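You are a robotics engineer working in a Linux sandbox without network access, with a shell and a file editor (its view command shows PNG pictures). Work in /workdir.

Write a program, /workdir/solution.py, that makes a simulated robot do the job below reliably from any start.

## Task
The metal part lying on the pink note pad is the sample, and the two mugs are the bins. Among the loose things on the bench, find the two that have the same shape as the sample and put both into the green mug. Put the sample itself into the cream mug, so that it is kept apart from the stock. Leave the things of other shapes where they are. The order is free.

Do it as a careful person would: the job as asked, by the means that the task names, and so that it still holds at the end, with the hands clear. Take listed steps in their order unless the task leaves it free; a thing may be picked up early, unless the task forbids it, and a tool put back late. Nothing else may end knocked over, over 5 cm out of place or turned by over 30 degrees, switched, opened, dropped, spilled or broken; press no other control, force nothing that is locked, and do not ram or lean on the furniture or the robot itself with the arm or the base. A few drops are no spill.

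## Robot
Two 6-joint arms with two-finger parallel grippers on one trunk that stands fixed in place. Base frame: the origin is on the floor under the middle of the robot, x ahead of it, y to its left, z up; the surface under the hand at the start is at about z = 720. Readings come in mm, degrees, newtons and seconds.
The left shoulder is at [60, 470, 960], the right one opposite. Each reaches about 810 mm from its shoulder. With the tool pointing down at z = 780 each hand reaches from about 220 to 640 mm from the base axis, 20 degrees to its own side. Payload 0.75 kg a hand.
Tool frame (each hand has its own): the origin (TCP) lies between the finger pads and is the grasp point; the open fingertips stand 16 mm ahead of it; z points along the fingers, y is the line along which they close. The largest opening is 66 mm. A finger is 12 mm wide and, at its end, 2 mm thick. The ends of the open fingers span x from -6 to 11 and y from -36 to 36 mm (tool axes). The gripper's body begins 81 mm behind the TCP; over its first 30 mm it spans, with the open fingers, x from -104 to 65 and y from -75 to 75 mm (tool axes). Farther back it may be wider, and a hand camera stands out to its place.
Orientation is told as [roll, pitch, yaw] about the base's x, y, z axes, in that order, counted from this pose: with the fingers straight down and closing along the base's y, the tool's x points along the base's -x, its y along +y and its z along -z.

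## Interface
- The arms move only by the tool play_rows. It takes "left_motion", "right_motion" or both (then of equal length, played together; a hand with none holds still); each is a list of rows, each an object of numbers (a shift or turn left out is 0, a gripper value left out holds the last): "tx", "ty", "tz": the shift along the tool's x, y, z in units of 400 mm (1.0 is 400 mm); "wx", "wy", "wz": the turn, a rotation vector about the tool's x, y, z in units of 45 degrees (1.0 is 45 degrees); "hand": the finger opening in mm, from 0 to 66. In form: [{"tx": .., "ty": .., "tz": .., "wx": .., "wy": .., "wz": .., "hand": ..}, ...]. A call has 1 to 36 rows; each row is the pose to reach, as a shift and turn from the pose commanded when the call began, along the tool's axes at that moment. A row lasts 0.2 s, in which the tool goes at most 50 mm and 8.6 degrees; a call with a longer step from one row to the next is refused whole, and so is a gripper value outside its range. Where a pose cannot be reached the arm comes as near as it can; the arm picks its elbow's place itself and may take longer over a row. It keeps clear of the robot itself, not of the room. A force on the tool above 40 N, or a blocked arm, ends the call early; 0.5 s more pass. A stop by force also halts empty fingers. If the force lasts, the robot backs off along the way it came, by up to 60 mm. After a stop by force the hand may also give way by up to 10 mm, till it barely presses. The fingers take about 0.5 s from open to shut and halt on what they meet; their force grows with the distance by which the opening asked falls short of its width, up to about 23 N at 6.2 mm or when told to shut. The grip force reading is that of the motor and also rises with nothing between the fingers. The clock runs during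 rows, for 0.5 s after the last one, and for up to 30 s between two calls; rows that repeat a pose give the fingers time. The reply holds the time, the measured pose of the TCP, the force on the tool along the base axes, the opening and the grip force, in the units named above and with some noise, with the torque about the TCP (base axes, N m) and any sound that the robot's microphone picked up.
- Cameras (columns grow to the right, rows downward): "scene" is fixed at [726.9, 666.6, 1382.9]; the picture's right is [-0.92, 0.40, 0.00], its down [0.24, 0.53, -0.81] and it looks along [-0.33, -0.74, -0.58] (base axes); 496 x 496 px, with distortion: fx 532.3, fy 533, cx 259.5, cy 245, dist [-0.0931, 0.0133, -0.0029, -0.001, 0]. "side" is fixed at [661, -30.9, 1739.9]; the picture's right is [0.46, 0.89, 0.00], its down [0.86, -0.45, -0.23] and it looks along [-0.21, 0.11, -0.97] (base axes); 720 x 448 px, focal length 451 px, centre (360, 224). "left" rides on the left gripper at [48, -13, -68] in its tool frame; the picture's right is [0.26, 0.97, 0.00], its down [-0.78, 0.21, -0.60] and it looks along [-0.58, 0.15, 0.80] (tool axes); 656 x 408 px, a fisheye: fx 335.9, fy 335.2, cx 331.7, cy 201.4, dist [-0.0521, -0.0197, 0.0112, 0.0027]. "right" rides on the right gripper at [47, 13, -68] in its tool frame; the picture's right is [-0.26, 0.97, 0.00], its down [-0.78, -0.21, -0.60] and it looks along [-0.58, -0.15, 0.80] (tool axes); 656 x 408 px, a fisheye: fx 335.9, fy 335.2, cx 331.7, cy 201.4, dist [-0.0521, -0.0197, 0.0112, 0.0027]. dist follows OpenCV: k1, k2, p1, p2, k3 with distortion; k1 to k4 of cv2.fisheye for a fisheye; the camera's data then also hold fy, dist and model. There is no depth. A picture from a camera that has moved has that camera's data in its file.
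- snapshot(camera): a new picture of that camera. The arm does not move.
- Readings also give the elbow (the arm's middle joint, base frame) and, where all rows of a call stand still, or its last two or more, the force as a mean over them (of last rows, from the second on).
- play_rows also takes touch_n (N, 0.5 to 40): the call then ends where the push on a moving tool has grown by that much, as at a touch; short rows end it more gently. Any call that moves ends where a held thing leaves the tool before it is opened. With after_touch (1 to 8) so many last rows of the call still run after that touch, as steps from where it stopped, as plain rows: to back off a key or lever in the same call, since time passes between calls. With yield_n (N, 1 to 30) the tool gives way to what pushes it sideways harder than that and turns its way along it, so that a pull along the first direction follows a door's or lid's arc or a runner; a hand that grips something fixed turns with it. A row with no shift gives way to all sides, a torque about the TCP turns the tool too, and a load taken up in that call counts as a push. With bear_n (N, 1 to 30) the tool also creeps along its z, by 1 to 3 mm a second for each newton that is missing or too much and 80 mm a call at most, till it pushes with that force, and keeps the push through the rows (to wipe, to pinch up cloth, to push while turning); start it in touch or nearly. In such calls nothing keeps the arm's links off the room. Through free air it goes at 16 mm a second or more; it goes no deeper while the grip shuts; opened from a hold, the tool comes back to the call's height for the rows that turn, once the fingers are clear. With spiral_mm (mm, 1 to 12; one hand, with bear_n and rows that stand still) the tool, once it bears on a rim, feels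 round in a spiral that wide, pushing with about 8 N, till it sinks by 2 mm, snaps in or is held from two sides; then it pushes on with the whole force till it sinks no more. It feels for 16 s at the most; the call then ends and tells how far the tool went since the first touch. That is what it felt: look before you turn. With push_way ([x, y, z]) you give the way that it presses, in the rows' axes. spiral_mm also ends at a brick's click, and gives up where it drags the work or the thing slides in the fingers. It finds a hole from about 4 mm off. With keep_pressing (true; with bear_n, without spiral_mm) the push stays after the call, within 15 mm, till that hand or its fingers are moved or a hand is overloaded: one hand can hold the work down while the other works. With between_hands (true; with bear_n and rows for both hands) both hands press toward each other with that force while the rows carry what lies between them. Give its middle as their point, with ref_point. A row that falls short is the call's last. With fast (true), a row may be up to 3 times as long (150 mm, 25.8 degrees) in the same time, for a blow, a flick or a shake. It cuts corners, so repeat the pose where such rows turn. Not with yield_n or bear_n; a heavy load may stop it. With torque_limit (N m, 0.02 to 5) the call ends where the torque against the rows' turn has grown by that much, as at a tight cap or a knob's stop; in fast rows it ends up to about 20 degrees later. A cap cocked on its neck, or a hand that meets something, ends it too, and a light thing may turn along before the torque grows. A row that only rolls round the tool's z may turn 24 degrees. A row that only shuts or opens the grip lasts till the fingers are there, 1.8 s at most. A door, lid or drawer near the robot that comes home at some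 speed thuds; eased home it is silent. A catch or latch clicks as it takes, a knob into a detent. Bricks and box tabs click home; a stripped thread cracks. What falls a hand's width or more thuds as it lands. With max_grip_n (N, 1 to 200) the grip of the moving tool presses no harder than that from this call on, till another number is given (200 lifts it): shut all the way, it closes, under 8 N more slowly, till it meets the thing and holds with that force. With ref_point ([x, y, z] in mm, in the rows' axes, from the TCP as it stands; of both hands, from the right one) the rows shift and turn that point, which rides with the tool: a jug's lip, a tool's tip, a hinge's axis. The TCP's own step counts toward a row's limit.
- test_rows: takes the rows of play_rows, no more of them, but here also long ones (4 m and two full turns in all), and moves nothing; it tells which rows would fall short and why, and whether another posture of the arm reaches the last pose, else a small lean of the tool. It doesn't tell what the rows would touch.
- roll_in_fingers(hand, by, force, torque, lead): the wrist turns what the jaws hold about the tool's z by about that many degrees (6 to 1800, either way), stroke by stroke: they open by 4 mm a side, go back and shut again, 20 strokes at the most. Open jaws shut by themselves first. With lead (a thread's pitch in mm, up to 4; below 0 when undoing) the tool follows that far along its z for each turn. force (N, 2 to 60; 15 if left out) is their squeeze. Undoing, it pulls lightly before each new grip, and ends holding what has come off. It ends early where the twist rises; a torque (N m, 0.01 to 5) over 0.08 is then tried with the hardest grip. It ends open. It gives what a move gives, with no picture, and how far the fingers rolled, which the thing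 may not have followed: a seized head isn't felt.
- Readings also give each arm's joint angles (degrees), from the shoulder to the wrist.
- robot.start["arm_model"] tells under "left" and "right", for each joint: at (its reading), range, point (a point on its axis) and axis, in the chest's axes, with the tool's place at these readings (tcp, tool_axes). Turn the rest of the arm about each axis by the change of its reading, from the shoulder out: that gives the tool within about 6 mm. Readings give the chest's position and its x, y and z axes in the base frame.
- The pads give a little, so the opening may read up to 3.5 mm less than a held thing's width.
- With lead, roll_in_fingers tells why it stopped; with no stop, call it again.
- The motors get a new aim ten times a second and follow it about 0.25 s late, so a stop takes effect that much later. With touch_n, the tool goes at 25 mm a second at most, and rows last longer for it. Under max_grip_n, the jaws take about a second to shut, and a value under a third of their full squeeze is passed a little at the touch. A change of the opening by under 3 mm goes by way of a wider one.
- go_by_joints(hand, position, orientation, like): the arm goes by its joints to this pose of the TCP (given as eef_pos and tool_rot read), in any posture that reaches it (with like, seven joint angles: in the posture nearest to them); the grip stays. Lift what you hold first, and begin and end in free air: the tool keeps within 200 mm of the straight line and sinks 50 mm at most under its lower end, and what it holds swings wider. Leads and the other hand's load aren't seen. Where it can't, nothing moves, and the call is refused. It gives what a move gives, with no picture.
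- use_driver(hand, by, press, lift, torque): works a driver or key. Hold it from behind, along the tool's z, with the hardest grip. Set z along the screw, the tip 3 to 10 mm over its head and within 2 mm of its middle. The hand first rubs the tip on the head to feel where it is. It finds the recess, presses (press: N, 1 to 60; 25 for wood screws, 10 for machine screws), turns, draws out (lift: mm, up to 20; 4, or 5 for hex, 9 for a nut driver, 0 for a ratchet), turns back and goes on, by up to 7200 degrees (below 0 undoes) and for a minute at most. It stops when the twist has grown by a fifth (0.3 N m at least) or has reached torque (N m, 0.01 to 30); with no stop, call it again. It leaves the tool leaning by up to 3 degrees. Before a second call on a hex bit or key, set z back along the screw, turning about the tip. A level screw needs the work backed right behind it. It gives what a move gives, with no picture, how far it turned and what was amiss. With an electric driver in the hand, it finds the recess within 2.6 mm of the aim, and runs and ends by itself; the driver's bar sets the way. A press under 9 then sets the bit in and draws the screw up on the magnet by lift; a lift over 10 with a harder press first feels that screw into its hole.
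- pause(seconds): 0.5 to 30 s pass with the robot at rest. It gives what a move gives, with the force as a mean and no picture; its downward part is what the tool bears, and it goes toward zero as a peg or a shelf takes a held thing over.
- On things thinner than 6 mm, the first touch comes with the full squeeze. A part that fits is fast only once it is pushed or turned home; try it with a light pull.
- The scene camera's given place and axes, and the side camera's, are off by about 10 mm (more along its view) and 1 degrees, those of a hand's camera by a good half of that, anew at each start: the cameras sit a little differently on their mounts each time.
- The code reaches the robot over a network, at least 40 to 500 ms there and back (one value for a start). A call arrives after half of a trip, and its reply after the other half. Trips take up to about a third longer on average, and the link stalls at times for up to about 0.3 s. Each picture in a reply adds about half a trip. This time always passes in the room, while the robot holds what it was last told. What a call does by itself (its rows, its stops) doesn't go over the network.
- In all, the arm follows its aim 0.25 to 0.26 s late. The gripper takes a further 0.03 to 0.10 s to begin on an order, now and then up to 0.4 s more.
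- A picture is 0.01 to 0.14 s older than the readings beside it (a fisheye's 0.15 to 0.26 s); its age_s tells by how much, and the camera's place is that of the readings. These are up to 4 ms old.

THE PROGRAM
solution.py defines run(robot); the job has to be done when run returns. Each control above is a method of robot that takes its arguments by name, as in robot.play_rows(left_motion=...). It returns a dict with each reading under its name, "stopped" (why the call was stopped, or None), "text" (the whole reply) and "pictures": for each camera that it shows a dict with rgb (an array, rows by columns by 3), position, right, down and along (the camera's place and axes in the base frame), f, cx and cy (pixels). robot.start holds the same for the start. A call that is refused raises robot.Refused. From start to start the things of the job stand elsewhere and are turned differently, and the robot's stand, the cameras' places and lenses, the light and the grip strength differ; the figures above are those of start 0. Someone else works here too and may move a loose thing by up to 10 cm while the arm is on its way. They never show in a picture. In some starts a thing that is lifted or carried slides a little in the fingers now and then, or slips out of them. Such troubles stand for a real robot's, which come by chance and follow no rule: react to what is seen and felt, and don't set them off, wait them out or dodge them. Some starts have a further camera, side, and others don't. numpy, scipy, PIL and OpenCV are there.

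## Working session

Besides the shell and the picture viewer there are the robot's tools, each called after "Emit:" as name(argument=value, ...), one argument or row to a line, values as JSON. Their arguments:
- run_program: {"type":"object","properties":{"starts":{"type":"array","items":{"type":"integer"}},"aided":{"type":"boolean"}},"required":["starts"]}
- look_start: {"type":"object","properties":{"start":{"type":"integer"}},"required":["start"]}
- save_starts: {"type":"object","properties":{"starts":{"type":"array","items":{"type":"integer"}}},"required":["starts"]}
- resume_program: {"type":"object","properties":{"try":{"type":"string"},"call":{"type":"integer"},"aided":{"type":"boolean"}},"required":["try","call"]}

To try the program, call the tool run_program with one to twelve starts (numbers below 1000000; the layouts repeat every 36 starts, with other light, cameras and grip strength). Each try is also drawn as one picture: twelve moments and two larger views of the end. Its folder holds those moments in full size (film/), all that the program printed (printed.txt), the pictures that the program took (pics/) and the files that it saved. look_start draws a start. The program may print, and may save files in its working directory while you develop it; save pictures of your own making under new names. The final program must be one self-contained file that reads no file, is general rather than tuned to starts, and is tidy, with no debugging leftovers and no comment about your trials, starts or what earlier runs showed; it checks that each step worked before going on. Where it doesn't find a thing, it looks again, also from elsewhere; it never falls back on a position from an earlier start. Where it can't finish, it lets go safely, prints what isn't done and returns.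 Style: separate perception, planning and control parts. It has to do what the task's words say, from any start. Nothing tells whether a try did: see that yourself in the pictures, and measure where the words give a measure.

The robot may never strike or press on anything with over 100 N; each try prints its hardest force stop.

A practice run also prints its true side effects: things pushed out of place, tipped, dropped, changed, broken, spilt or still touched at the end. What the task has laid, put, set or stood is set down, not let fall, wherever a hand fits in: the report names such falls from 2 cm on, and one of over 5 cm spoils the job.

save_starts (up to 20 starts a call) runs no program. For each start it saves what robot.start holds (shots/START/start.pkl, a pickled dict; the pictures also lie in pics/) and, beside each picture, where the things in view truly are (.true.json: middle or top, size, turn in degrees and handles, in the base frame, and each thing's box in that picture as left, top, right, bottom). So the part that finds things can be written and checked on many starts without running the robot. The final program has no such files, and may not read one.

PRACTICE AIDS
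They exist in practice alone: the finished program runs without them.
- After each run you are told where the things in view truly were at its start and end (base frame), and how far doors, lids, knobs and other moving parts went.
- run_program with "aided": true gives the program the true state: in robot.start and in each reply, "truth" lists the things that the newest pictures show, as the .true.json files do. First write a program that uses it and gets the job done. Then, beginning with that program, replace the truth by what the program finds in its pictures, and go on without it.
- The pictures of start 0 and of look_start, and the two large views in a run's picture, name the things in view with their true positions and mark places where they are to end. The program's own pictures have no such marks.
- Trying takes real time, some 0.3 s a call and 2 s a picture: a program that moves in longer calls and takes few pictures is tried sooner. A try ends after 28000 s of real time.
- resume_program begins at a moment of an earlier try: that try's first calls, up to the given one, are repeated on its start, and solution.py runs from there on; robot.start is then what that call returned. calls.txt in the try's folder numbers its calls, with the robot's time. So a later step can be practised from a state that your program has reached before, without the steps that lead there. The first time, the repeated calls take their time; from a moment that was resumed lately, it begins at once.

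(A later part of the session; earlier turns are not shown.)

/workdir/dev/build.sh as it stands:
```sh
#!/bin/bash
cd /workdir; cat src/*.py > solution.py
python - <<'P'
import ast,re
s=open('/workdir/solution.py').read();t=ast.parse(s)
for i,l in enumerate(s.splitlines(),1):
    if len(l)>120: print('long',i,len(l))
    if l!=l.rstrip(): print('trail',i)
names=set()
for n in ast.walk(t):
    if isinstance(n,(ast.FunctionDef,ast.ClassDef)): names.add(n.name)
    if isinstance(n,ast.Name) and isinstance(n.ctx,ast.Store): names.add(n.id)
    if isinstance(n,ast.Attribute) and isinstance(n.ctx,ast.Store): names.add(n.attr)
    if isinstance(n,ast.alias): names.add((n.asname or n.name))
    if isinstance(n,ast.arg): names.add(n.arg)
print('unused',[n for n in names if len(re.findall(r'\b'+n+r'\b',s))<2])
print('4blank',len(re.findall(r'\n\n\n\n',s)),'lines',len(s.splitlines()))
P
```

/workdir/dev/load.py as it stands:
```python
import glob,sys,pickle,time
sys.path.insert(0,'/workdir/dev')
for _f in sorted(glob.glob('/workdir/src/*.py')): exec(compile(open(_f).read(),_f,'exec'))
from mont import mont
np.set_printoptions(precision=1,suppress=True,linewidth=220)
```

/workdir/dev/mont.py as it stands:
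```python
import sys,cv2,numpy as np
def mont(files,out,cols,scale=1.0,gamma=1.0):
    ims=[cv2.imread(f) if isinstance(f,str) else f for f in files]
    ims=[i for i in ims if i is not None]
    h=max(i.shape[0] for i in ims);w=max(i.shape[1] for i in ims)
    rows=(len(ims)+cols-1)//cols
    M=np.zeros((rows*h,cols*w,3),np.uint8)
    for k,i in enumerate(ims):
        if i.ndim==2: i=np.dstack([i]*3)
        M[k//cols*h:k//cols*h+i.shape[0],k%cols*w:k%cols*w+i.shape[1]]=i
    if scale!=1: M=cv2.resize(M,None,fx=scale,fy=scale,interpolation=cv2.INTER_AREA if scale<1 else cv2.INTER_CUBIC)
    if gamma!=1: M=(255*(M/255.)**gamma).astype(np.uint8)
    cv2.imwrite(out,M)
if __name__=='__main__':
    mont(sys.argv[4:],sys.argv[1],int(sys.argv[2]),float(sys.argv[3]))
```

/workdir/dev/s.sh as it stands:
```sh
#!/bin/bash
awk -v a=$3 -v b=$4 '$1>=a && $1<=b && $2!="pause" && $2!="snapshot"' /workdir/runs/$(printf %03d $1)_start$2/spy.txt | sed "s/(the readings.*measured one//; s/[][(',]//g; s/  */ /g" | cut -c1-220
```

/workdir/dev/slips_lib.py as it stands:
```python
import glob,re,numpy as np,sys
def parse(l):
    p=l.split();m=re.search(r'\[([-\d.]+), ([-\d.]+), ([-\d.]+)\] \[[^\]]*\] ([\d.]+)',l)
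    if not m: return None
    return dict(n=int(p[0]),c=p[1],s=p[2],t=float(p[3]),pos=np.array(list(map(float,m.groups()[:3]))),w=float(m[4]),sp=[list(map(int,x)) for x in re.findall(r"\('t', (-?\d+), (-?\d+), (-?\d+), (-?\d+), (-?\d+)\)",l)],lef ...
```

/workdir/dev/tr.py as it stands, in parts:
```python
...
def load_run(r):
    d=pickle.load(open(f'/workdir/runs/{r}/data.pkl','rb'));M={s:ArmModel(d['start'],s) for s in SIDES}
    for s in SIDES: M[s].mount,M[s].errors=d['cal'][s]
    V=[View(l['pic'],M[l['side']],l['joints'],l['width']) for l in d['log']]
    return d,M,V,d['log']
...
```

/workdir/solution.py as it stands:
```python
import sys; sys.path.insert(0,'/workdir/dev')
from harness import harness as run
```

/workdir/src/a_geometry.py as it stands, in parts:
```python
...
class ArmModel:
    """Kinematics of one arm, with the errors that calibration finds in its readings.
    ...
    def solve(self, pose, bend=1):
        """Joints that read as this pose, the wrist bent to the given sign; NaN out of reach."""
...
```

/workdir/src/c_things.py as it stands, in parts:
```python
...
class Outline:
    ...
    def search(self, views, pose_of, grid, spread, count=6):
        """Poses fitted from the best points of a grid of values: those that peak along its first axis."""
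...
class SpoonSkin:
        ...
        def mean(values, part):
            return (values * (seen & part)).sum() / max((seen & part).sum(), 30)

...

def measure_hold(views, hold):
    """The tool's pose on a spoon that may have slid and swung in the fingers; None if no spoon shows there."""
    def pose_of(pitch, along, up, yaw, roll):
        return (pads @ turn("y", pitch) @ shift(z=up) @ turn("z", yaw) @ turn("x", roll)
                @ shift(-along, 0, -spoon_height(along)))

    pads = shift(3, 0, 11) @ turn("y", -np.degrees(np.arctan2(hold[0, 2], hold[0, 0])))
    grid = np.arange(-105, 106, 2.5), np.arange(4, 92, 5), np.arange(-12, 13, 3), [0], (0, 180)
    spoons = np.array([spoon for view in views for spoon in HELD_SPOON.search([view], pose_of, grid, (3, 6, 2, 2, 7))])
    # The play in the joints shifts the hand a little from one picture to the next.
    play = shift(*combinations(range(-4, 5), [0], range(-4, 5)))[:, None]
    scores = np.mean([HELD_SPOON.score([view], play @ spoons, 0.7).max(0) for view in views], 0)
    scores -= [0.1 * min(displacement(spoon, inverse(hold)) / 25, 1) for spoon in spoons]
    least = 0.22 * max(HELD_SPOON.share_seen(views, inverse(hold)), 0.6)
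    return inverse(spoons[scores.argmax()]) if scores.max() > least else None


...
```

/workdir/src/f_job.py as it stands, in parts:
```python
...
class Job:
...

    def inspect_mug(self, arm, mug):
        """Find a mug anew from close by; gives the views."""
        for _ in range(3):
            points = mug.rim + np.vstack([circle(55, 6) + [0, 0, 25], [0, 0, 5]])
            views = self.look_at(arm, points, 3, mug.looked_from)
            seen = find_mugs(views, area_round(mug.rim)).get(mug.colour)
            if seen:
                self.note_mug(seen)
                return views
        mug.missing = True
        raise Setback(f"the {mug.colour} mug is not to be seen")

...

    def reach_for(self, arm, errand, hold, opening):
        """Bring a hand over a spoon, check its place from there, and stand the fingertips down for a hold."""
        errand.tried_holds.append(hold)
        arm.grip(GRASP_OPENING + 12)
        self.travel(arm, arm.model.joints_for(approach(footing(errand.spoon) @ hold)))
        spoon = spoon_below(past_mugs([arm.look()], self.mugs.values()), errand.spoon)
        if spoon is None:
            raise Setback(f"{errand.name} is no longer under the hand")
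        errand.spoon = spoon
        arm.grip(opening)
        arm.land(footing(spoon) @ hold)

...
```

```bash
cd /workdir/dev; cat > over.py <<'E'
import glob,re,sys,numpy as np
from slips_lib import parse
tot=0;near=0;n=0;k=0
for f in sorted(glob.glob('../runs/*/spy.txt')):
    if int(f[8:11])<26: continue
    prev=None
    for l in open(f):
        x=parse(l)
        if not x: continue
        mugs=[np.array(list(map(int,m))) for m in re.findall(r"\('m', (-?\d+), (-?\d+), (-?\d+), (-?\d+)",l)]
        if not 1<x['w']<10.5:
            if prev and x['s']==prev[0]: prev=None
            continue
        S=[np.array(s[:3]) for s in x['sp']]
        if not S: continue
        s=min(S,key=lambda s:np.linalg.norm(s-x['pos']))
        if np.linalg.norm(s-x['pos'])>70: continue
        if prev and len(mugs)==2:
            P=np.linspace(prev[1],s,20);d=np.linalg.norm(s-prev[1]);tot+=d
            C=[m[:2]-19*np.array([np.cos(np.radians(m[3])),np.sin(np.radians(m[3]))]) for m in mugs]
            filled=any(780<q[2]<800 and q is not s and np.linalg.norm(q[:2]-C[1])<45 for q in S)
            w=C[1] if filled else C[0]
            fr=np.mean(np.linalg.norm(P[:,:2]-w,axis=1)<70);near+=d*fr
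            if fr>0: print(f[8:-8],x['n'],prev[1],s,w.round(),round(d*fr))
        prev=(x['s'],s)
print(tot,near)
E
python over.py | tail -22
```

```text
027_start156 174 [ 347 -164  782] [476 -92 897] [505. -88.] 56
027_start156 175 [476 -92 897] [481  61 922] [505. -88.] 70
028_start158 130 [524   2 884] [603 163 917] [606.  28.] 64
78885.09666014633 189.78627162844302
```

```bash
cd /workdir; dev/build.sh; grep -n "truth\|open(\|pickle\|/workdir\|import " solution.py; python -W error -c "import solution"; md5sum solution.py; cp solution.py dev/sol_v2.py
```

```text
unused []
4blank 0 lines 2025
6:import copy
7:import itertools
8:from dataclasses import dataclass, field, replace
10:import cv2
11:import numpy as np
12:from scipy import ndimage, sparse
13:from scipy.optimize import least_squares, linear_sum_assignment
14:from scipy.sparse.csgraph import connected_components, dijkstra
15:from scipy.sparse.linalg import spsolve
16:from scipy.spatial.transform import Rotation
0972b6d55c35366d0843b921c3f29f80  solution.py
```

Emit:
run_program(
  starts=[1008,1009,1010,1011,1012,1013,1014,1015,1016],
)

```text
start 1008: the program ran to its end; ended at 400 s after 292 calls; force stops 0; side effects: none; picture: runs/030_start1008/film.png
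truly, at the start (base frame, mm): teaspoon middle [462.0, 207.0, 727.0], turned 1.0 degrees; mug middle [612.0, 229.0, 767.0], turned -75.0 degrees; teaspoon middle [316.0, -15.0, 727.0], turned -151.0 degrees; teaspoon middle [495.0, -170.0, 736.0], turned -90.0 degrees; mug middle [652.0, -118.0, 767.0], turned 48.0 degrees; pencil middle [360.0, 150.0, 724.0], turned -5.0 degrees; room key middle [415.0, 70.0, 721.0], turned -90.0 degrees; usb stick middle [345.0, -120.0, 724.0], turned -90.0 degrees; marker pen middle [400.0, 340.0, 729.0], turned -10.0 degrees; sticky notes middle [495.0, -170.0, 725.0], turned -90.0 degrees
truly, at the end (base frame, mm): teaspoon middle [617.0, 230.0, 789.0], turned 149.0 degrees; mug middle [612.0, 229.0, 767.0], turned -75.0 degrees; teaspoon middle [620.0, 247.0, 786.0], turned 170.0 degrees; teaspoon middle [654.0, -115.0, 790.0], turned -145.0 degrees; mug middle [652.0, -118.0, 767.0], turned 48.0 degrees; marker pen middle [400.0, 340.0, 729.0], turned -10.0 degrees
truly, parts that move: left bench drawer slides from 0 (shut) to 360 (open) mm: 0 at the start, 0 to 0 on the way, 0 at the end; right bench drawer slides from 0 (shut) to 360 (open) mm: 0 at the start, 0 to 0 on the way, 0 at the end
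Setback: the left fingers stand 0.0 mm apart, which is no spoon's handle.
While recovering: the left arm stopped: stopped in row 1 (left hand): the held thing left the tool; the commanded pose is now the measured one.
Setback: the left arm stopped: stopped in row 6 (left hand): the held thing left the tool; the commanded pose is now the measured one.
Setback: the left arm stopped: stopped (left hand): the held thing left the tool; the commanded pose is now the measured one.
Setback: the left fingers stand 0.0 mm apart, which is no spoon's handle.
Done: the sample into the cream mug.
Done: the first matching spoon into the green mug.
Done: the second matching spoon into the green mug.

start 1009: the program ran to its end; ended at 360 s after 261 calls; force stops 2, the hardest at 40 N; side effects: none; picture: runs/030_start1009/film.png
truly, at the start (base frame, mm): teaspoon middle [319.0, 224.0, 727.0], turned -179.0 degrees; mug middle [547.0, 195.0, 767.0], turned -169.0 degrees; teaspoon middle [281.0, -8.0, 727.0], turned 9.0 degrees; teaspoon middle [495.0, -170.0, 736.0], turned -90.0 degrees; mug middle [632.0, -131.0, 767.0], turned 11.0 degrees; usb stick middle [345.0, -120.0, 724.0], turned -90.0 degrees; sticky notes middle [495.0, -170.0, 725.0], turned -90.0 degrees; room key middle [415.0, 70.0, 721.0], turned -90.0 degrees; pencil middle [360.0, 150.0, 724.0], turned -5.0 degrees; right bench drawer middle [444.0, -199.0, 593.0], slid to 0.0 (shut 0.0, open 360.0); marker pen middle [400.0, 340.0, 729.0], turned -10.0 degrees
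truly, at the end (base frame, mm): teaspoon middle [578.0, 185.0, 790.0], turned 140.0 degrees; mug middle [547.0, 195.0, 767.0], turned -169.0 degrees; teaspoon middle [567.0, 185.0, 787.0], turned 113.0 degrees; teaspoon middle [628.0, -118.0, 791.0], turned -142.0 degrees; mug middle [632.0, -131.0, 767.0], turned 11.0 degrees; marker pen middle [400.0, 340.0, 729.0], turned -10.0 degrees
truly, parts that move: right bench drawer slides from 0 (shut) to 360 (open) mm: 0 at the start, 0 to 0 on the way, 0 at the end; left bench drawer slides from 0 (shut) to 360 (open) mm: 0 at the start, 0 to 0 on the way, 0 at the end
Setback: the first matching spoon is no longer under the hand.
Setback: the left arm stopped: stopped (left hand): the force on the tool passed its limit at 40 N (the readings are from after the stop); the commanded pose is now the measured one.
While recovering: the left arm stopped: stopped (left hand): the force on the tool passed its limit at 40 N (the readings are from after the stop); the commanded pose is now the measured one.
Done: the sample into the cream mug.
Done: the first matching spoon into the green mug.
Done: the second matching spoon into the green mug.

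start 1010: the program ran to its end; ended at 371 s after 227 calls; force stops 0; side effects: none; picture: runs/030_start1010/film.png
truly, at the start (base frame, mm): teaspoon middle [279.0, 206.0, 727.0], turned 178.0 degrees; mug middle [438.0, 264.0, 767.0], turned 81.0 degrees; teaspoon middle [218.0, 79.0, 727.0], turned 6.0 degrees; teaspoon middle [395.0, -170.0, 736.0], turned -90.0 degrees; mug middle [537.0, -116.0, 767.0], turned 45.0 degrees; sticky notes middle [395.0, -170.0, 725.0], turned -90.0 degrees; usb stick middle [245.0, -120.0, 724.0], turned -90.0 degrees; pencil middle [260.0, 150.0, 724.0], turned -5.0 degrees; room key middle [315.0, 70.0, 721.0], turned -90.0 degrees; marker pen middle [300.0, 340.0, 729.0], turned -10.0 degrees
truly, at the end (base frame, mm): teaspoon middle [455.0, 245.0, 790.0], turned -170.0 degrees; mug middle [438.0, 264.0, 767.0], turned 81.0 degrees; teaspoon middle [438.0, 225.0, 790.0], turned 128.0 degrees; teaspoon middle [536.0, -109.0, 792.0], turned -126.0 degrees; mug middle [537.0, -116.0, 767.0], turned 45.0 degrees; marker pen middle [300.0, 340.0, 729.0], turned -10.0 degrees; right white pillow middle [630.0, -606.0, 794.0]
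truly, parts that move: right lamp switch turns from -7 (shut) to 7 (open) degrees: 7 at the start, 7 to 7 on the way, 7 at the end; left lamp switch turns from -7 (shut) to 7 (open) degrees: -7 at the start, -7 to -7 on the way, -7 at the end
Done: the sample into the cream mug.
Done: the first matching spoon into the green mug.
Done: the second matching spoon into the green mug.

start 1011: the program ran to its end; ended at 332 s after 239 calls; force stops 0; side effects: none; picture: runs/030_start1011/film.png
truly, at the start (base frame, mm): teaspoon middle [319.0, 167.0, 727.0], turned -20.0 degrees; mug middle [507.0, 96.0, 767.0], turned 68.0 degrees; teaspoon middle [315.0, -87.0, 727.0], turned 168.0 degrees; teaspoon middle [395.0, -220.0, 736.0], turned -90.0 degrees; mug middle [511.0, -98.0, 767.0], turned 35.0 degrees; pencil middle [260.0, 100.0, 724.0], turned -5.0 degrees; room key middle [315.0, 20.0, 721.0], turned -90.0 degrees; marker pen middle [300.0, 290.0, 729.0], turned -10.0 degrees; usb stick middle [245.0, -170.0, 724.0], turned -90.0 degrees; sticky notes middle [395.0, -220.0, 725.0], turned -90.0 degrees
truly, at the end (base frame, mm): teaspoon middle [514.0, 60.0, 792.0], turned 125.0 degrees; mug middle [507.0, 96.0, 767.0], turned 68.0 degrees; teaspoon middle [514.0, 97.0, 792.0], turned -153.0 degrees; teaspoon middle [511.0, -91.0, 791.0], turned -142.0 degrees; mug middle [511.0, -98.0, 767.0], turned 35.0 degrees; marker pen middle [300.0, 290.0, 729.0], turned -10.0 degrees; sticky notes middle [404.0, -218.0, 725.0], turned -91.0 degrees
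truly, parts that move: right lamp switch turns from -7 (shut) to 7 (open) degrees: 7 at the start, 7 to 7 on the way, 7 at the end; left lamp switch turns from -7 (shut) to 7 (open) degrees: -7 at the start, -7 to -7 on the way, -7 at the end
Setback: the right arm stopped: stopped (right hand): the held thing left the tool; the commanded pose is now the measured one.
Done: the sample into the cream mug.
Done: the first matching spoon into the green mug.
Done: the second matching spoon into the green mug.

start 1012: the program ran to its end; ended at 367 s after 263 calls; force stops 0; side effects: none; picture: runs/030_start1012/film.png
truly, at the start (base frame, mm): teaspoon middle [319.0, 225.0, 727.0], turned 72.0 degrees; mug middle [600.0, 111.0, 767.0], turned -67.0 degrees; teaspoon middle [470.0, -75.0, 727.0], turned 6.0 degrees; teaspoon middle [545.0, -220.0, 736.0], turned -90.0 degrees; mug middle [652.0, -96.0, 767.0], turned 167.0 degrees; pencil middle [410.0, 100.0, 724.0], turned -5.0 degrees; marker pen middle [450.0, 290.0, 729.0], turned -10.0 degrees; room key middle [465.0, 20.0, 721.0], turned -90.0 degrees; usb stick middle [395.0, -170.0, 724.0], turned -90.0 degrees
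truly, at the end (base frame, mm): teaspoon middle [604.0, 112.0, 791.0], turned 137.0 degrees; mug middle [600.0, 111.0, 767.0], turned -67.0 degrees; teaspoon middle [605.0, 108.0, 791.0], turned 133.0 degrees; teaspoon middle [679.0, -81.0, 791.0], turned -124.0 degrees; mug middle [652.0, -96.0, 767.0], turned 168.0 degrees; marker pen middle [450.0, 290.0, 729.0], turned -10.0 degrees
truly, parts that move: left bench drawer slides from 0 (shut) to 360 (open) mm: 0 at the start, 0 to 0 on the way, 0 at the end; right bench drawer slides from 0 (shut) to 360 (open) mm: 0 at the start, 0 to 0 on the way, 0 at the end
Setback: the right arm stopped: stopped in row 6 (right hand): the held thing left the tool; the commanded pose is now the measured one.
Done: the sample into the cream mug.
Done: the first matching spoon into the green mug.
Done: the second matching spoon into the green mug.

start 1013: the program ran to its end; ended at 300 s after 210 calls; force stops 0; side effects: none; picture: runs/030_start1013/film.png
truly, at the start (base frame, mm): teaspoon middle [459.0, 212.0, 727.0], turned -6.0 degrees; mug middle [485.0, 106.0, 767.0], turned 89.0 degrees; teaspoon middle [357.0, -36.0, 727.0], turned 179.0 degrees; teaspoon middle [445.0, -220.0, 736.0], turned -90.0 degrees; mug middle [608.0, -192.0, 767.0], turned -79.0 degrees; pencil middle [310.0, 100.0, 724.0], turned -5.0 degrees; room key middle [365.0, 20.0, 721.0], turned -90.0 degrees; marker pen middle [350.0, 290.0, 729.0], turned -10.0 degrees; usb stick middle [295.0, -170.0, 724.0], turned -90.0 degrees; sticky notes middle [445.0, -220.0, 725.0], turned -90.0 degrees
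truly, at the end (base frame, mm): teaspoon middle [496.0, 70.0, 791.0], turned 109.0 degrees; mug middle [485.0, 106.0, 767.0], turned 89.0 degrees; teaspoon middle [501.0, 102.0, 790.0], turned -167.0 degrees; teaspoon middle [620.0, -156.0, 792.0], turned -145.0 degrees; mug middle [608.0, -192.0, 767.0], turned -79.0 degrees; marker pen middle [350.0, 290.0, 729.0], turned -10.0 degrees; sticky notes middle [452.0, -220.0, 725.0], turned -92.0 degrees
truly, parts that move: left bench drawer slides from 0 (shut) to 360 (open) mm: 0 at the start, 0 to 0 on the way, 0 at the end; right bench drawer slides from 0 (shut) to 360 (open) mm: 0 at the start, 0 to 0 on the way, 0 at the end; right lamp switch turns from -7 (shut) to 7 (open) degrees: 7 at the start, 7 to 7 on the way, 7 at the end
Done: the sample into the cream mug.
Done: the first matching spoon into the green mug.
Done: the second matching spoon into the green mug.

start 1014: the program ran to its end; ended at 409 s after 257 calls; force stops 0; side effects: none; picture: runs/030_start1014/film.png
truly, at the start (base frame, mm): teaspoon middle [329.0, 276.0, 727.0], turned 112.0 degrees; mug middle [583.0, 169.0, 767.0], turned 79.0 degrees; teaspoon middle [455.0, -98.0, 727.0], turned 171.0 degrees; teaspoon middle [545.0, -220.0, 736.0], turned -90.0 degrees; mug middle [696.0, -156.0, 767.0], turned 140.0 degrees; pencil middle [410.0, 100.0, 724.0], turned -5.0 degrees; room key middle [465.0, 20.0, 721.0], turned -90.0 degrees; marker pen middle [450.0, 290.0, 729.0], turned -10.0 degrees; usb stick middle [395.0, -170.0, 724.0], turned -90.0 degrees; sticky notes middle [545.0, -220.0, 725.0], turned -90.0 degrees
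truly, at the end (base frame, mm): teaspoon middle [590.0, 139.0, 790.0], turned 129.0 degrees; mug middle [583.0, 169.0, 767.0], turned 79.0 degrees; teaspoon middle [592.0, 133.0, 791.0], turned 130.0 degrees; teaspoon middle [724.0, -152.0, 790.0], turned -146.0 degrees; mug middle [696.0, -156.0, 767.0], turned 140.0 degrees; marker pen middle [450.0, 290.0, 729.0], turned -10.0 degrees
truly, parts that move: left bench drawer slides from 0 (shut) to 360 (open) mm: 0 at the start, 0 to 0 on the way, 0 at the end; right bench drawer slides from 0 (shut) to 360 (open) mm: 0 at the start, 0 to 0 on the way, 0 at the end; right lamp switch turns from -7 (shut) to 7 (open) degrees: 7 at the start, 7 to 7 on the way, 7 at the end
Setback: the left arm stopped: stopped in row 6 (left hand): the held thing left the tool; the commanded pose is now the measured one.
Done: the sample into the cream mug.
Done: the first matching spoon into the green mug.
Done: the second matching spoon into the green mug.

start 1015: the program ran to its end; ended at 289 s after 210 calls; force stops 0; side effects: none; picture: runs/030_start1015/film.png
truly, at the start (base frame, mm): teaspoon middle [241.0, 230.0, 727.0], turned 166.0 degrees; mug middle [482.0, 105.0, 767.0], turned -155.0 degrees; teaspoon middle [348.0, -29.0, 727.0], turned -159.0 degrees; teaspoon middle [395.0, -170.0, 736.0], turned -90.0 degrees; mug middle [578.0, -31.0, 767.0], turned 21.0 degrees; sticky notes middle [395.0, -170.0, 725.0], turned -90.0 degrees; room key middle [315.0, 70.0, 721.0], turned -90.0 degrees; pencil middle [260.0, 150.0, 724.0], turned -5.0 degrees; usb stick middle [245.0, -120.0, 724.0], turned -90.0 degrees; marker pen middle [300.0, 340.0, 729.0], turned -10.0 degrees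; coiled ivory cable small plug middle [618.0, 154.0, 732.0], turned -163.0 degrees; front left coiled white cable wide plug middle [606.0, 239.0, 735.0], turned 36.0 degrees; coiled ivory cable middle [637.0, 176.0, 727.0]; front left coiled white cable middle [626.0, 238.0, 727.0]; front left coiled white cable small plug middle [630.0, 261.0, 734.0], turned 56.0 degrees; coiled ivory cable wide plug middle [658.0, 171.0, 735.0], turned -150.0 degrees
truly, at the end (base frame, mm): teaspoon middle [520.0, 120.0, 792.0], turned -158.0 degrees; mug middle [482.0, 105.0, 767.0], turned -155.0 degrees; teaspoon middle [518.0, 109.0, 790.0], turned 175.0 degrees; teaspoon middle [570.0, -16.0, 791.0], turned -118.0 degrees; mug middle [578.0, -31.0, 767.0], turned 21.0 degrees; marker pen middle [300.0, 340.0, 729.0], turned -10.0 degrees; right white pillow middle [630.0, -606.0, 794.0]
truly, parts that move: right lamp switch turns from -7 (shut) to 7 (open) degrees: 7 at the start, 7 to 7 on the way, 7 at the end; left lamp switch turns from -7 (shut) to 7 (open) degrees: -7 at the start, -7 to -7 on the way, -7 at the end
Done: the sample into the cream mug.
Done: the first matching spoon into the green mug.
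Done: the second matching spoon into the green mug.

start 1016: the program ran to its end; ended at 279 s after 205 calls; force stops 0; side effects: none; picture: runs/030_start1016/film.png
truly, at the start (base frame, mm): teaspoon middle [338.0, 248.0, 727.0], turned -146.0 degrees; mug middle [463.0, 233.0, 767.0], turned -89.0 degrees; teaspoon middle [319.0, -38.0, 727.0], turned -165.0 degrees; teaspoon middle [395.0, -170.0, 736.0], turned -90.0 degrees; mug middle [566.0, -96.0, 767.0], turned -3.0 degrees; pencil middle [260.0, 150.0, 724.0], turned -5.0 degrees; room key middle [315.0, 70.0, 721.0], turned -90.0 degrees; marker pen middle [300.0, 340.0, 729.0], turned -10.0 degrees; usb stick middle [245.0, -120.0, 724.0], turned -90.0 degrees; sticky notes middle [395.0, -170.0, 725.0], turned -90.0 degrees; front left coiled white cable wide plug middle [606.0, 239.0, 735.0], turned 36.0 degrees; coiled ivory cable small plug middle [618.0, 154.0, 732.0], turned -163.0 degrees; front left coiled white cable middle [626.0, 238.0, 727.0]; coiled ivory cable middle [637.0, 176.0, 727.0]; front left coiled white cable small plug middle [630.0, 261.0, 734.0], turned 56.0 degrees
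truly, at the end (base frame, mm): teaspoon middle [481.0, 241.0, 791.0], turned 156.0 degrees; mug middle [463.0, 233.0, 767.0], turned -89.0 degrees; teaspoon middle [475.0, 258.0, 786.0], turned -175.0 degrees; teaspoon middle [555.0, -74.0, 791.0], turned -115.0 degrees; mug middle [566.0, -96.0, 767.0], turned -3.0 degrees; marker pen middle [300.0, 340.0, 729.0], turned -10.0 degrees
truly, parts that move: right lamp switch turns from -7 (shut) to 7 (open) degrees: 7 at the start, 7 to 7 on the way, 7 at the end; left lamp switch turns from -7 (shut) to 7 (open) degrees: -7 at the start, -7 to -7 on the way, -7 at the end
Done: the sample into the cream mug.
Done: the first matching spoon into the green mug.
Done: the second matching spoon into the green mug.
```

```bash
cd /workdir/runs/030_start1009; ls . film | head -40; ls pics | wc -l; grep -n "force" calls.txt | cut -c1-300 | head; sed -n 1,3p calls.txt | cut -c1-300
```

```text
.:
calls.txt
film
film.png
pics
printed.txt
solution.py

film:
00_0s.png
01_17s.png
02_38s.png
03_55s.png
04_95s.png
05_125s.png
06_147s.png
07_183s.png
08_217s.png
09_258s.png
10_321s.png
11_360s.png
118
1 1.8 s go_by_joints
2 3.7 s go_by_joints
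3 4.8 s pause
```

View /workdir/runs/030_start1009/film.png

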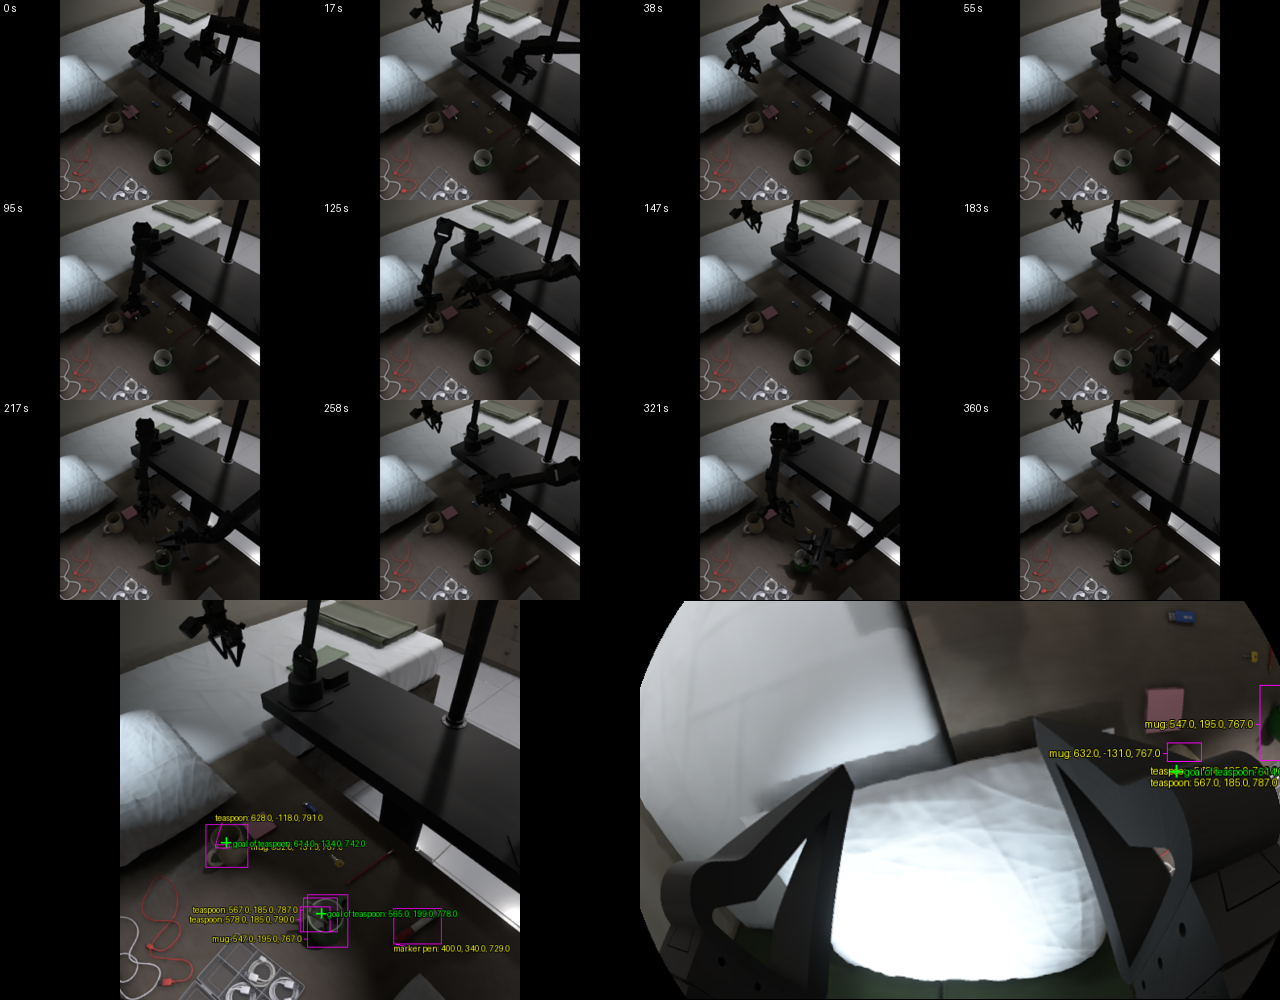

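```bash
cd /workdir/runs/030_start1009; awk 'NR>=100 && NR<=261 {printf "%s:%s:%s ", $1,$2,substr($4,1,2)} NF>4{print}' calls.txt; echo; cat /workdir/dev/spy.py
```

```text
100:140.3:pa 101:140.4:sn 102:141.8:go 103:142.9:pa 104:142.9:sn 105:145.4:go 106:147.0:go 107:148.4:go 108:149.5:pa 109:149.6:sn 110:151.2:go 111:152.3:pa 112:152.3:sn 113:154.3:pl 114:155.8:go 115:156.9:pa 116:156.9:sn 117:158.8:pl 118:160.2:pl 119:162.0:pl 120:163.9:go 121:165.0:pa 122:165.0:sn 123:166.4:go 124:167.4:pa 125:167.5:sn 126:170.9:go 127:171.9:pa 128:172.0:sn 129:173.8:go 130:174.8:pa 131:174.9:sn 132:179.1:go 133:180.1:pa 134:180.2:sn 135:181.9:go 136:183.5:go 137:184.6:pa 138:184.6:sn 139:186.8:pl 140:188.1:go 141:189.4:go 142:190.5:pa 143:190.6:sn 144:191.8:pl 145:193.4:pl 146:195.3:pl 147:196.1:pl 148:197.5:pl 149:199.3:pl 150:201.3:go 151:202.9:go 152:204.6:go 153:205.6:go 154:207.9:go 155:210.2:go 156:211.2:pa 157:211.3:sn 158:212.5:pl 159:213.5:pa 160:213.6:sn 161:216.6:go 162:218.7:pl 163:219.8:pa 164:219.8:sn 165:224.8:pl 166:227.4:pl 167:230.2:pl 168:231.2:pl 169:233.4:go 170:235.7:go 171:237.8:go 172:238.9:pa 173:239.0:sn 174:241.0:go 175:242.0:pa 176:242.1:sn 177:243.5:go 178:245.1:go 179:246.7:go 180:247.8:pa 181:247.8:sn 182:250.4:go 183:251.5:pa 184:251.7:sn 185:253.6:go 186:254.6:pa 187:254.7:sn 188:256.3:pl 189:258.0:go 190:259.8:go 191:261.4:go 192:262.5:pa 193:262.6:sn 194:263.6:pl 195:265.2:pl 196:267.2:pl 197:267.9:pl 198:269.1:pl 199:270.9:pl 200:272.9:go 201:274.2:go 202:275.4:go 203:277.0:go 204:278.1:go 205:279.7:go 206:281.5:pl 207:283.5:pl 208:284.2:pl 209:286.9:pl 210:288.2:pl 211:289.2:pl 212:291.4:go 213:292.8:go 214:293.9:pa 215:293.9:sn 216:295.6:go 217:297.2:go 218:298.3:pa 219:298.4:sn 220:300.5:pl 221:301.7:go 222:302.8:pa 223:302.8:sn 224:303.9:pl 225:305.4:pl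 226:307.6:pl 227:308.4:pl 228:310.0:pl 229:311.7:pl 230:313.9:go 231:315.9:go 232:317.7:go 233:319.6:go 234:321.3:go 235:322.4:pa 236:322.4:sn 237:323.7:pl 238:324.7:pa 239:324.8:sn 240:327.5:go 241:329.7:pl 242:330.8:pa 243:330.8:sn 244:335.9:pl 245:337.6:pl 246:340.4:pl 247:341.9:pl 248:343.7:go 249:345.4:go 250:347.2:go 251:348.9:go 252:349.9:pa 253:350.0:sn 254:351.6:go 255:353.0:go 256:354.1:pa 257:354.1:sn 258:356.2:go 259:357.2:pa 260:357.3:sn 261:360.1:go 
from tr import *
class Spy:
    def __init__(s,r): s.r=r;s.start=r.start;s.Refused=r.Refused;s.truth=r.start.get('truth');s.log=open('spy.txt','w');s.n=0
    def __getattr__(s,n):
        def f(**k):
            o=getattr(s.r,n)(**k);s.n+=1
            if 'truth' in o: s.truth=o['truth']
            if n=='snapshot': s.pic=o['pictures'][k['camera']]
            else: s.last=o
            sd=k.get('hand',k.get('camera',list(k)[0])).split('_')[0]
            print(s.n,n,sd,o.get('time_s'),o['stopped'] or '',*[o.get(sd+x,'') for x in('_eef_pos','_force','_gripper_width')],*[(t['name'][0],*map(int,t['centre']),int(t['yaw']),t['tilt']) for t in o.get('truth',[]) if t['name'] in('mug','teaspoon')],file=s.log,flush=True)
            return o
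        return f
def hold(d,t,r=0,f=0): return shift(x=d)@turn('x',r)@turn('y',-t)@turn('x',180)@turn('z',f)@inverse(FINGERTIP)
```

```bash
cd /workdir; cat > solution.py <<'E'
import pickle
def run(robot):
    s=robot.start
    print({k:v for k,v in s.items() if k.startswith('left_') and 'torque' not in k or k=='stopped'})
    for c in ('scene','side','left','right'):
        try: robot.snapshot(camera=c)
        except Exception as e: pass
E
```

```text
(no output)
```

Emit:
resume_program(
  try="030_start1009",
  call=200,
)

```text
start 1009: the program ran to its end; ended at 273 s after 4 calls; force stops 0; side effects: teaspoon is still touched; picture: runs/031_start1009/film.png
truly, at the start (base frame, mm): teaspoon middle [319.0, 224.0, 727.0], turned -179.0 degrees; mug middle [547.0, 195.0, 767.0], turned -169.0 degrees; teaspoon middle [281.0, -8.0, 727.0], turned 9.0 degrees; teaspoon middle [495.0, -170.0, 736.0], turned -90.0 degrees; mug middle [632.0, -131.0, 767.0], turned 11.0 degrees; usb stick middle [345.0, -120.0, 724.0], turned -90.0 degrees; sticky notes middle [495.0, -170.0, 725.0], turned -90.0 degrees; room key middle [415.0, 70.0, 721.0], turned -90.0 degrees; pencil middle [360.0, 150.0, 724.0], turned -5.0 degrees; right bench drawer middle [444.0, -199.0, 593.0], slid to 0.0 (shut 0.0, open 360.0); marker pen middle [400.0, 340.0, 729.0], turned -10.0 degrees
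truly, at the end (base frame, mm): teaspoon middle [578.0, 185.0, 789.0], turned 137.0 degrees; mug middle [547.0, 195.0, 767.0], turned -169.0 degrees; teaspoon middle [418.0, -5.0, 783.0], turned -31.0 degrees; teaspoon middle [628.0, -118.0, 791.0], turned -142.0 degrees; mug middle [632.0, -131.0, 767.0], turned 11.0 degrees; room key middle [415.0, 70.0, 721.0], turned -90.0 degrees; usb stick middle [345.0, -120.0, 724.0], turned -90.0 degrees; pencil middle [360.0, 150.0, 724.0], turned -5.0 degrees; sticky notes middle [503.0, -168.0, 725.0], turned -94.0 degrees; right bench drawer middle [444.0, -199.0, 593.0], slid to 0.0 (shut 0.0, open 360.0); marker pen middle [400.0, 340.0, 729.0], turned -10.0 degrees; coiled ivory cable small plug middle [718.0, 154.0, 732.0], turned -163.0 degrees; coiled ivory cable middle [737.0, 176.0, 727.0]; front left coiled white cable wide plug middle [706.0, 239.0, 735.0], turned 36.0 degrees; coiled ivory cable wide plug middle [758.0, 171.0, 735.0], turned -150.0 degrees; front left coiled white cable middle [726.0, 238.0, 727.0]
truly, parts that move: right bench drawer slides from 0 (shut) to 360 (open) mm: 0 at the start, 0 to 0 on the way, 0 at the end; left bench drawer slides from 0 (shut) to 360 (open) mm: 0 at the start, 0 to 0 on the way, 0 at the end
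{'stopped': None, 'left_eef_pos': [400.5, 5.7, 793.2], 'left_tool_rot': [1.9, 5.7, -30.6], 'left_force': [-22.2, 29.0, 1.5], 'left_gripper_width': 6.5, 'left_gripper_force': 29.8, 'left_joint angles': [53.6, 66.3, 0.0, 30.3, 0.5, 89.5, 22.8], 'left_elbow': [237.1, 230.1, 1026.1]}
```

Emit:
resume_program(
  try="030_start1009",
  call=202,
)

```text
start 1009: the program ran to its end; ended at 276 s after 4 calls; force stops 1, the hardest at 40 N; side effects: teaspoon is still touched; picture: runs/032_start1009/film.png
truly, at the start (base frame, mm): teaspoon middle [319.0, 224.0, 727.0], turned -179.0 degrees; mug middle [547.0, 195.0, 767.0], turned -169.0 degrees; teaspoon middle [281.0, -8.0, 727.0], turned 9.0 degrees; teaspoon middle [495.0, -170.0, 736.0], turned -90.0 degrees; mug middle [632.0, -131.0, 767.0], turned 11.0 degrees; usb stick middle [345.0, -120.0, 724.0], turned -90.0 degrees; sticky notes middle [495.0, -170.0, 725.0], turned -90.0 degrees; room key middle [415.0, 70.0, 721.0], turned -90.0 degrees; pencil middle [360.0, 150.0, 724.0], turned -5.0 degrees; right bench drawer middle [444.0, -199.0, 593.0], slid to 0.0 (shut 0.0, open 360.0); marker pen middle [400.0, 340.0, 729.0], turned -10.0 degrees
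truly, at the end (base frame, mm): teaspoon middle [578.0, 185.0, 789.0], turned 137.0 degrees; mug middle [547.0, 195.0, 767.0], turned -169.0 degrees; teaspoon middle [417.0, 0.0, 773.0], turned 14.0 degrees; teaspoon middle [628.0, -118.0, 791.0], turned -142.0 degrees; mug middle [632.0, -131.0, 767.0], turned 11.0 degrees; room key middle [415.0, 70.0, 721.0], turned -90.0 degrees; usb stick middle [345.0, -120.0, 724.0], turned -90.0 degrees; pencil middle [360.0, 150.0, 724.0], turned -5.0 degrees; sticky notes middle [503.0, -168.0, 725.0], turned -94.0 degrees; right bench drawer middle [444.0, -199.0, 593.0], slid to 0.0 (shut 0.0, open 360.0); marker pen middle [400.0, 340.0, 729.0], turned -10.0 degrees; coiled ivory cable small plug middle [718.0, 154.0, 732.0], turned -163.0 degrees; coiled ivory cable middle [737.0, 176.0, 727.0]; front left coiled white cable wide plug middle [706.0, 239.0, 735.0], turned 36.0 degrees; coiled ivory cable wide plug middle [758.0, 171.0, 735.0], turned -150.0 degrees; front left coiled white cable middle [726.0, 238.0, 727.0]
truly, parts that move: right bench drawer slides from 0 (shut) to 360 (open) mm: 0 at the start, 0 to 0 on the way, 0 at the end
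{'stopped': 'stopped (left hand): the force on the tool passed its limit at 40 N (the readings are from after the stop); the commanded pose is now the measured one', 'left_eef_pos': [398.1, -2.5, 787.4], 'left_tool_rot': [-3.4, 15.6, 14.0], 'left_force': [-23.4, 23.2, 1.7], 'left_gripper_width': 6.5, 'left_gripper_force': 29.8, 'left_joint angles': [49.2, 65.1, 0.0, 35.0, 15.6, 84.2, 61.4], 'left_elbow': [254.1, 245.1, 1032.1]}
```

```bash
cd /workdir; cp dev/sol_v2.py solution.py; grep -l "passed its limit" runs/*/spy.txt runs/*/printed.txt | tr '\n' ' '; grep -h "passed its limit" runs/0[12]*/spy.txt | cut -c1-260 | sed 's/(the readings.*measured one//' | head; python - <<'E'
import glob,re,numpy as np
R=[]
for f in sorted(glob.glob('runs/*/spy.txt')):
    if int(f[5:8])<19: continue
    for l in open(f):
        m=re.search(r'\[([-\d.]+), ([-\d.]+), ([-\d.]+)\] \[([-\d.]+), ([-\d.]+), ([-\d.]+)\] ([\d.]+)',l)
        if m and 'go_by' in l:
            v=np.array(list(map(float,m.groups())));R.append((np.linalg.norm(v[3:6]),f[5:-8],l.split()[0],l.split()[2],v))
F=np.array([r[0] for r in R]);print(len(F),np.percentile(F,[50,90,99,99.9,100]))
for r in sorted(R,key=lambda r:-r[0])[:14]: print(round(r[0]),*r[1:4],r[4].round().astype(int))
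E
python dev/mont.py /tmp/m.png 2 0.8 runs/032_start1009/pics/*scene.png runs/032_start1009/pics/*left.png; ls runs/032_start1009/pics
```

```text
runs/006_start1/spy.txt runs/006_start2/spy.txt runs/006_start34/spy.txt runs/006_start4/spy.txt runs/006_start5/spy.txt runs/010_start9/spy.txt runs/016_start28/spy.txt runs/017_start32/spy.txt runs/006_start1/printed.txt runs/006_start2/printed.txt runs/006_start34/printed.txt runs/006_start4/printed.txt runs/006_start5/printed.txt runs/010_start9/printed.txt runs/016_start28/printed.txt runs/017_start32/printed.txt runs/018_start109/printed.txt runs/018_start33/printed.txt runs/030_start1009/printed.txt runs/032_start1009/printed.txt 441 go_by_joints left 553.4 stopped (left hand): the force on the tool passed its limit at 40 N  [628.5, 294.5, 860.1] [-34.2, 9.5, -2.0] 65.4 ('t', 453, 112, 793, 113, 72) ('m',
121 play_rows left 165.6 stopped in row 1 (left hand): the force on the tool passed its limit at 40 N  [248.9, 63.2, 734.1] [2.5, -3.9, 1.0] 7.8 ('t', 424, 245, 727, -39, 0) ('m'
121 play_rows right 182.5 stopped in row 2 (right hand): the force on the tool passed its limit at 40 N  [276.5, -64.3, 734.0] [-0.5, 1.1, -2.5] 8.0 ('t', 448, 172, 727, 89, 0) (
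8107 [17.10789292 25.35523601 31.5408905  35.86767095 38.8068293 ]
39 027_start150 282 left [519  -3 841  29 -26  -3   6]
39 027_start150 101 right [ 613 -145  835   36   13   -5    6]
38 027_start146 188 left [404  -9 796  23 -30  -5   5]
37 027_start146 189 left [417   1 819  22 -30  -3   5]
36 026_start145 174 left [396 -10 795 -21  30   1   7]
36 025_start141 303 right [ 517   89 1011   27   24    1    6]
36 027_start146 190 left [430  10 849  19 -30  -3   5]
36 021_start110 229 left [490  69 850  23 -28  -3   5]
36 027_start150 281 left [442 -46 793 -19  30   2   6]
36 027_start150 100 right [ 591 -208  803  -32  -15    1    6]
35 021_start114 150 left [426 -75 789 -18  30   2   6]
35 027_start150 250 right [484 -84 792 -25 -25   2   6]
35 025_start141 302 right [514  38 882  25  24  -2   6]
35 026_start19 274 left [450  58 795 -23  26   2   6]
235_scene.json
235_scene.png
236_side.json
236_side.png
237_left.json
237_left.png
238_right.json
238_right.png
```

View /tmp/m.png

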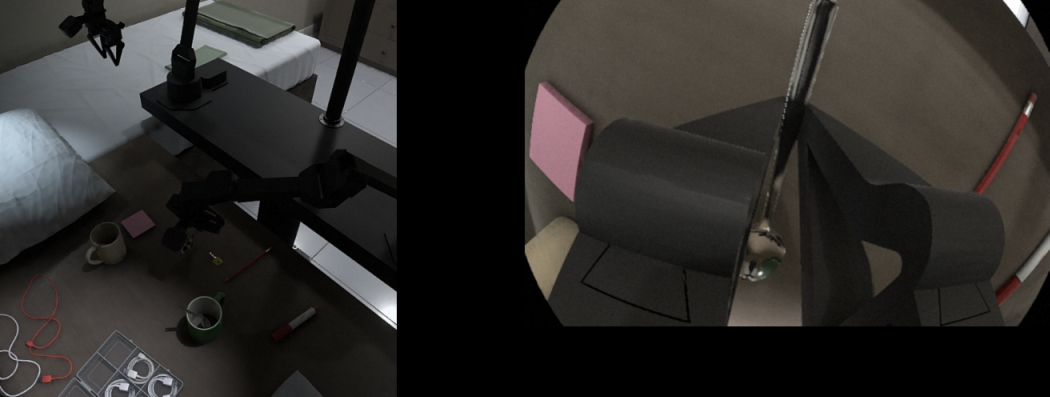

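```bash
cd /workdir/dev; cat > elbow.py <<'E'
from tr import *
import re,collections
R=[];ins=[]
for f in sorted(glob.glob('../runs/*/data.pkl')):
    if int(f[8:11])<19: continue
    d=pickle.load(open(f,'rb'));M={s:ArmModel(d['start'],s) for s in SIDES};F={}
    for l in open(f.replace('data.pkl','spy.txt')):
        m=re.search(r'\] \[([-\d.]+), ([-\d.]+), ([-\d.]+)\] ([\d.]+)',l)
        if m: F[int(l.split()[0])]=np.linalg.norm(list(map(float,m.groups()[:3])))
    for l in d['log']:
        if l['tag'] in('survey','examine','inspect_mug','reach_for') and l['n']-2 in F: R.append((l['joints'][2]-M[l['side']].crook,F[l['n']-2],l['tag']))
    for c in d['calls']:
        if c[0]=='measure_hold':
            side=[s for s in SIDES if s!=d['log'][c[1][0]]['side']][0]
            ins.append(M[side].solve(c[2][0][0][0])[2]-M[side].crook)
b=np.array([r[0] for r in R]);F=np.array([r[1] for r in R])
for lo in list(range(15,70,5))+[70,90,110]:
    k=(b>=lo)&(b<lo+(5 if lo<70 else 20))
    if k.any(): print(lo,k.sum(),np.percentile(F[k],[50,90,100]))
for t in('survey','examine','inspect_mug','reach_for'): print(t,np.percentile([r[0] for r in R if r[2]==t],[0,1,5,25,50]))
print('insert',np.nanpercentile(ins,[0,1,5,25,50]),M['left'].crook)
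E
python elbow.py
```

```text
20 14 [30.2 31.9 33.4]
25 148 [28.4 32.3 34.4]
30 97 [27.4 31.1 32.8]
35 224 [27.6 30.3 32.4]
40 227 [25.6 29.2 33.1]
45 196 [23.3 26.8 29.9]
50 484 [22.5 25.3 28.2]
55 332 [20.1 24.2 26.6]
60 394 [20.8 24.  26.3]
65 370 [18.  21.8 24.4]
70 927 [17.3 20.1 23.1]
90 530 [14.8 17.1 19.4]
110 179 [13.9 15.8 18.2]
survey [23.8 25.4 27.1 40.6 61.6]
examine [29.9 37.9 46.2 56.3 71.5]
inspect_mug [29.9 33.9 41.9 52.  59.6]
reach_for [33.2 39.1 43.2 55.5 70.4]
insert [36.7 42.7 51.1 64.9 80.5] 11.21335301557291
```

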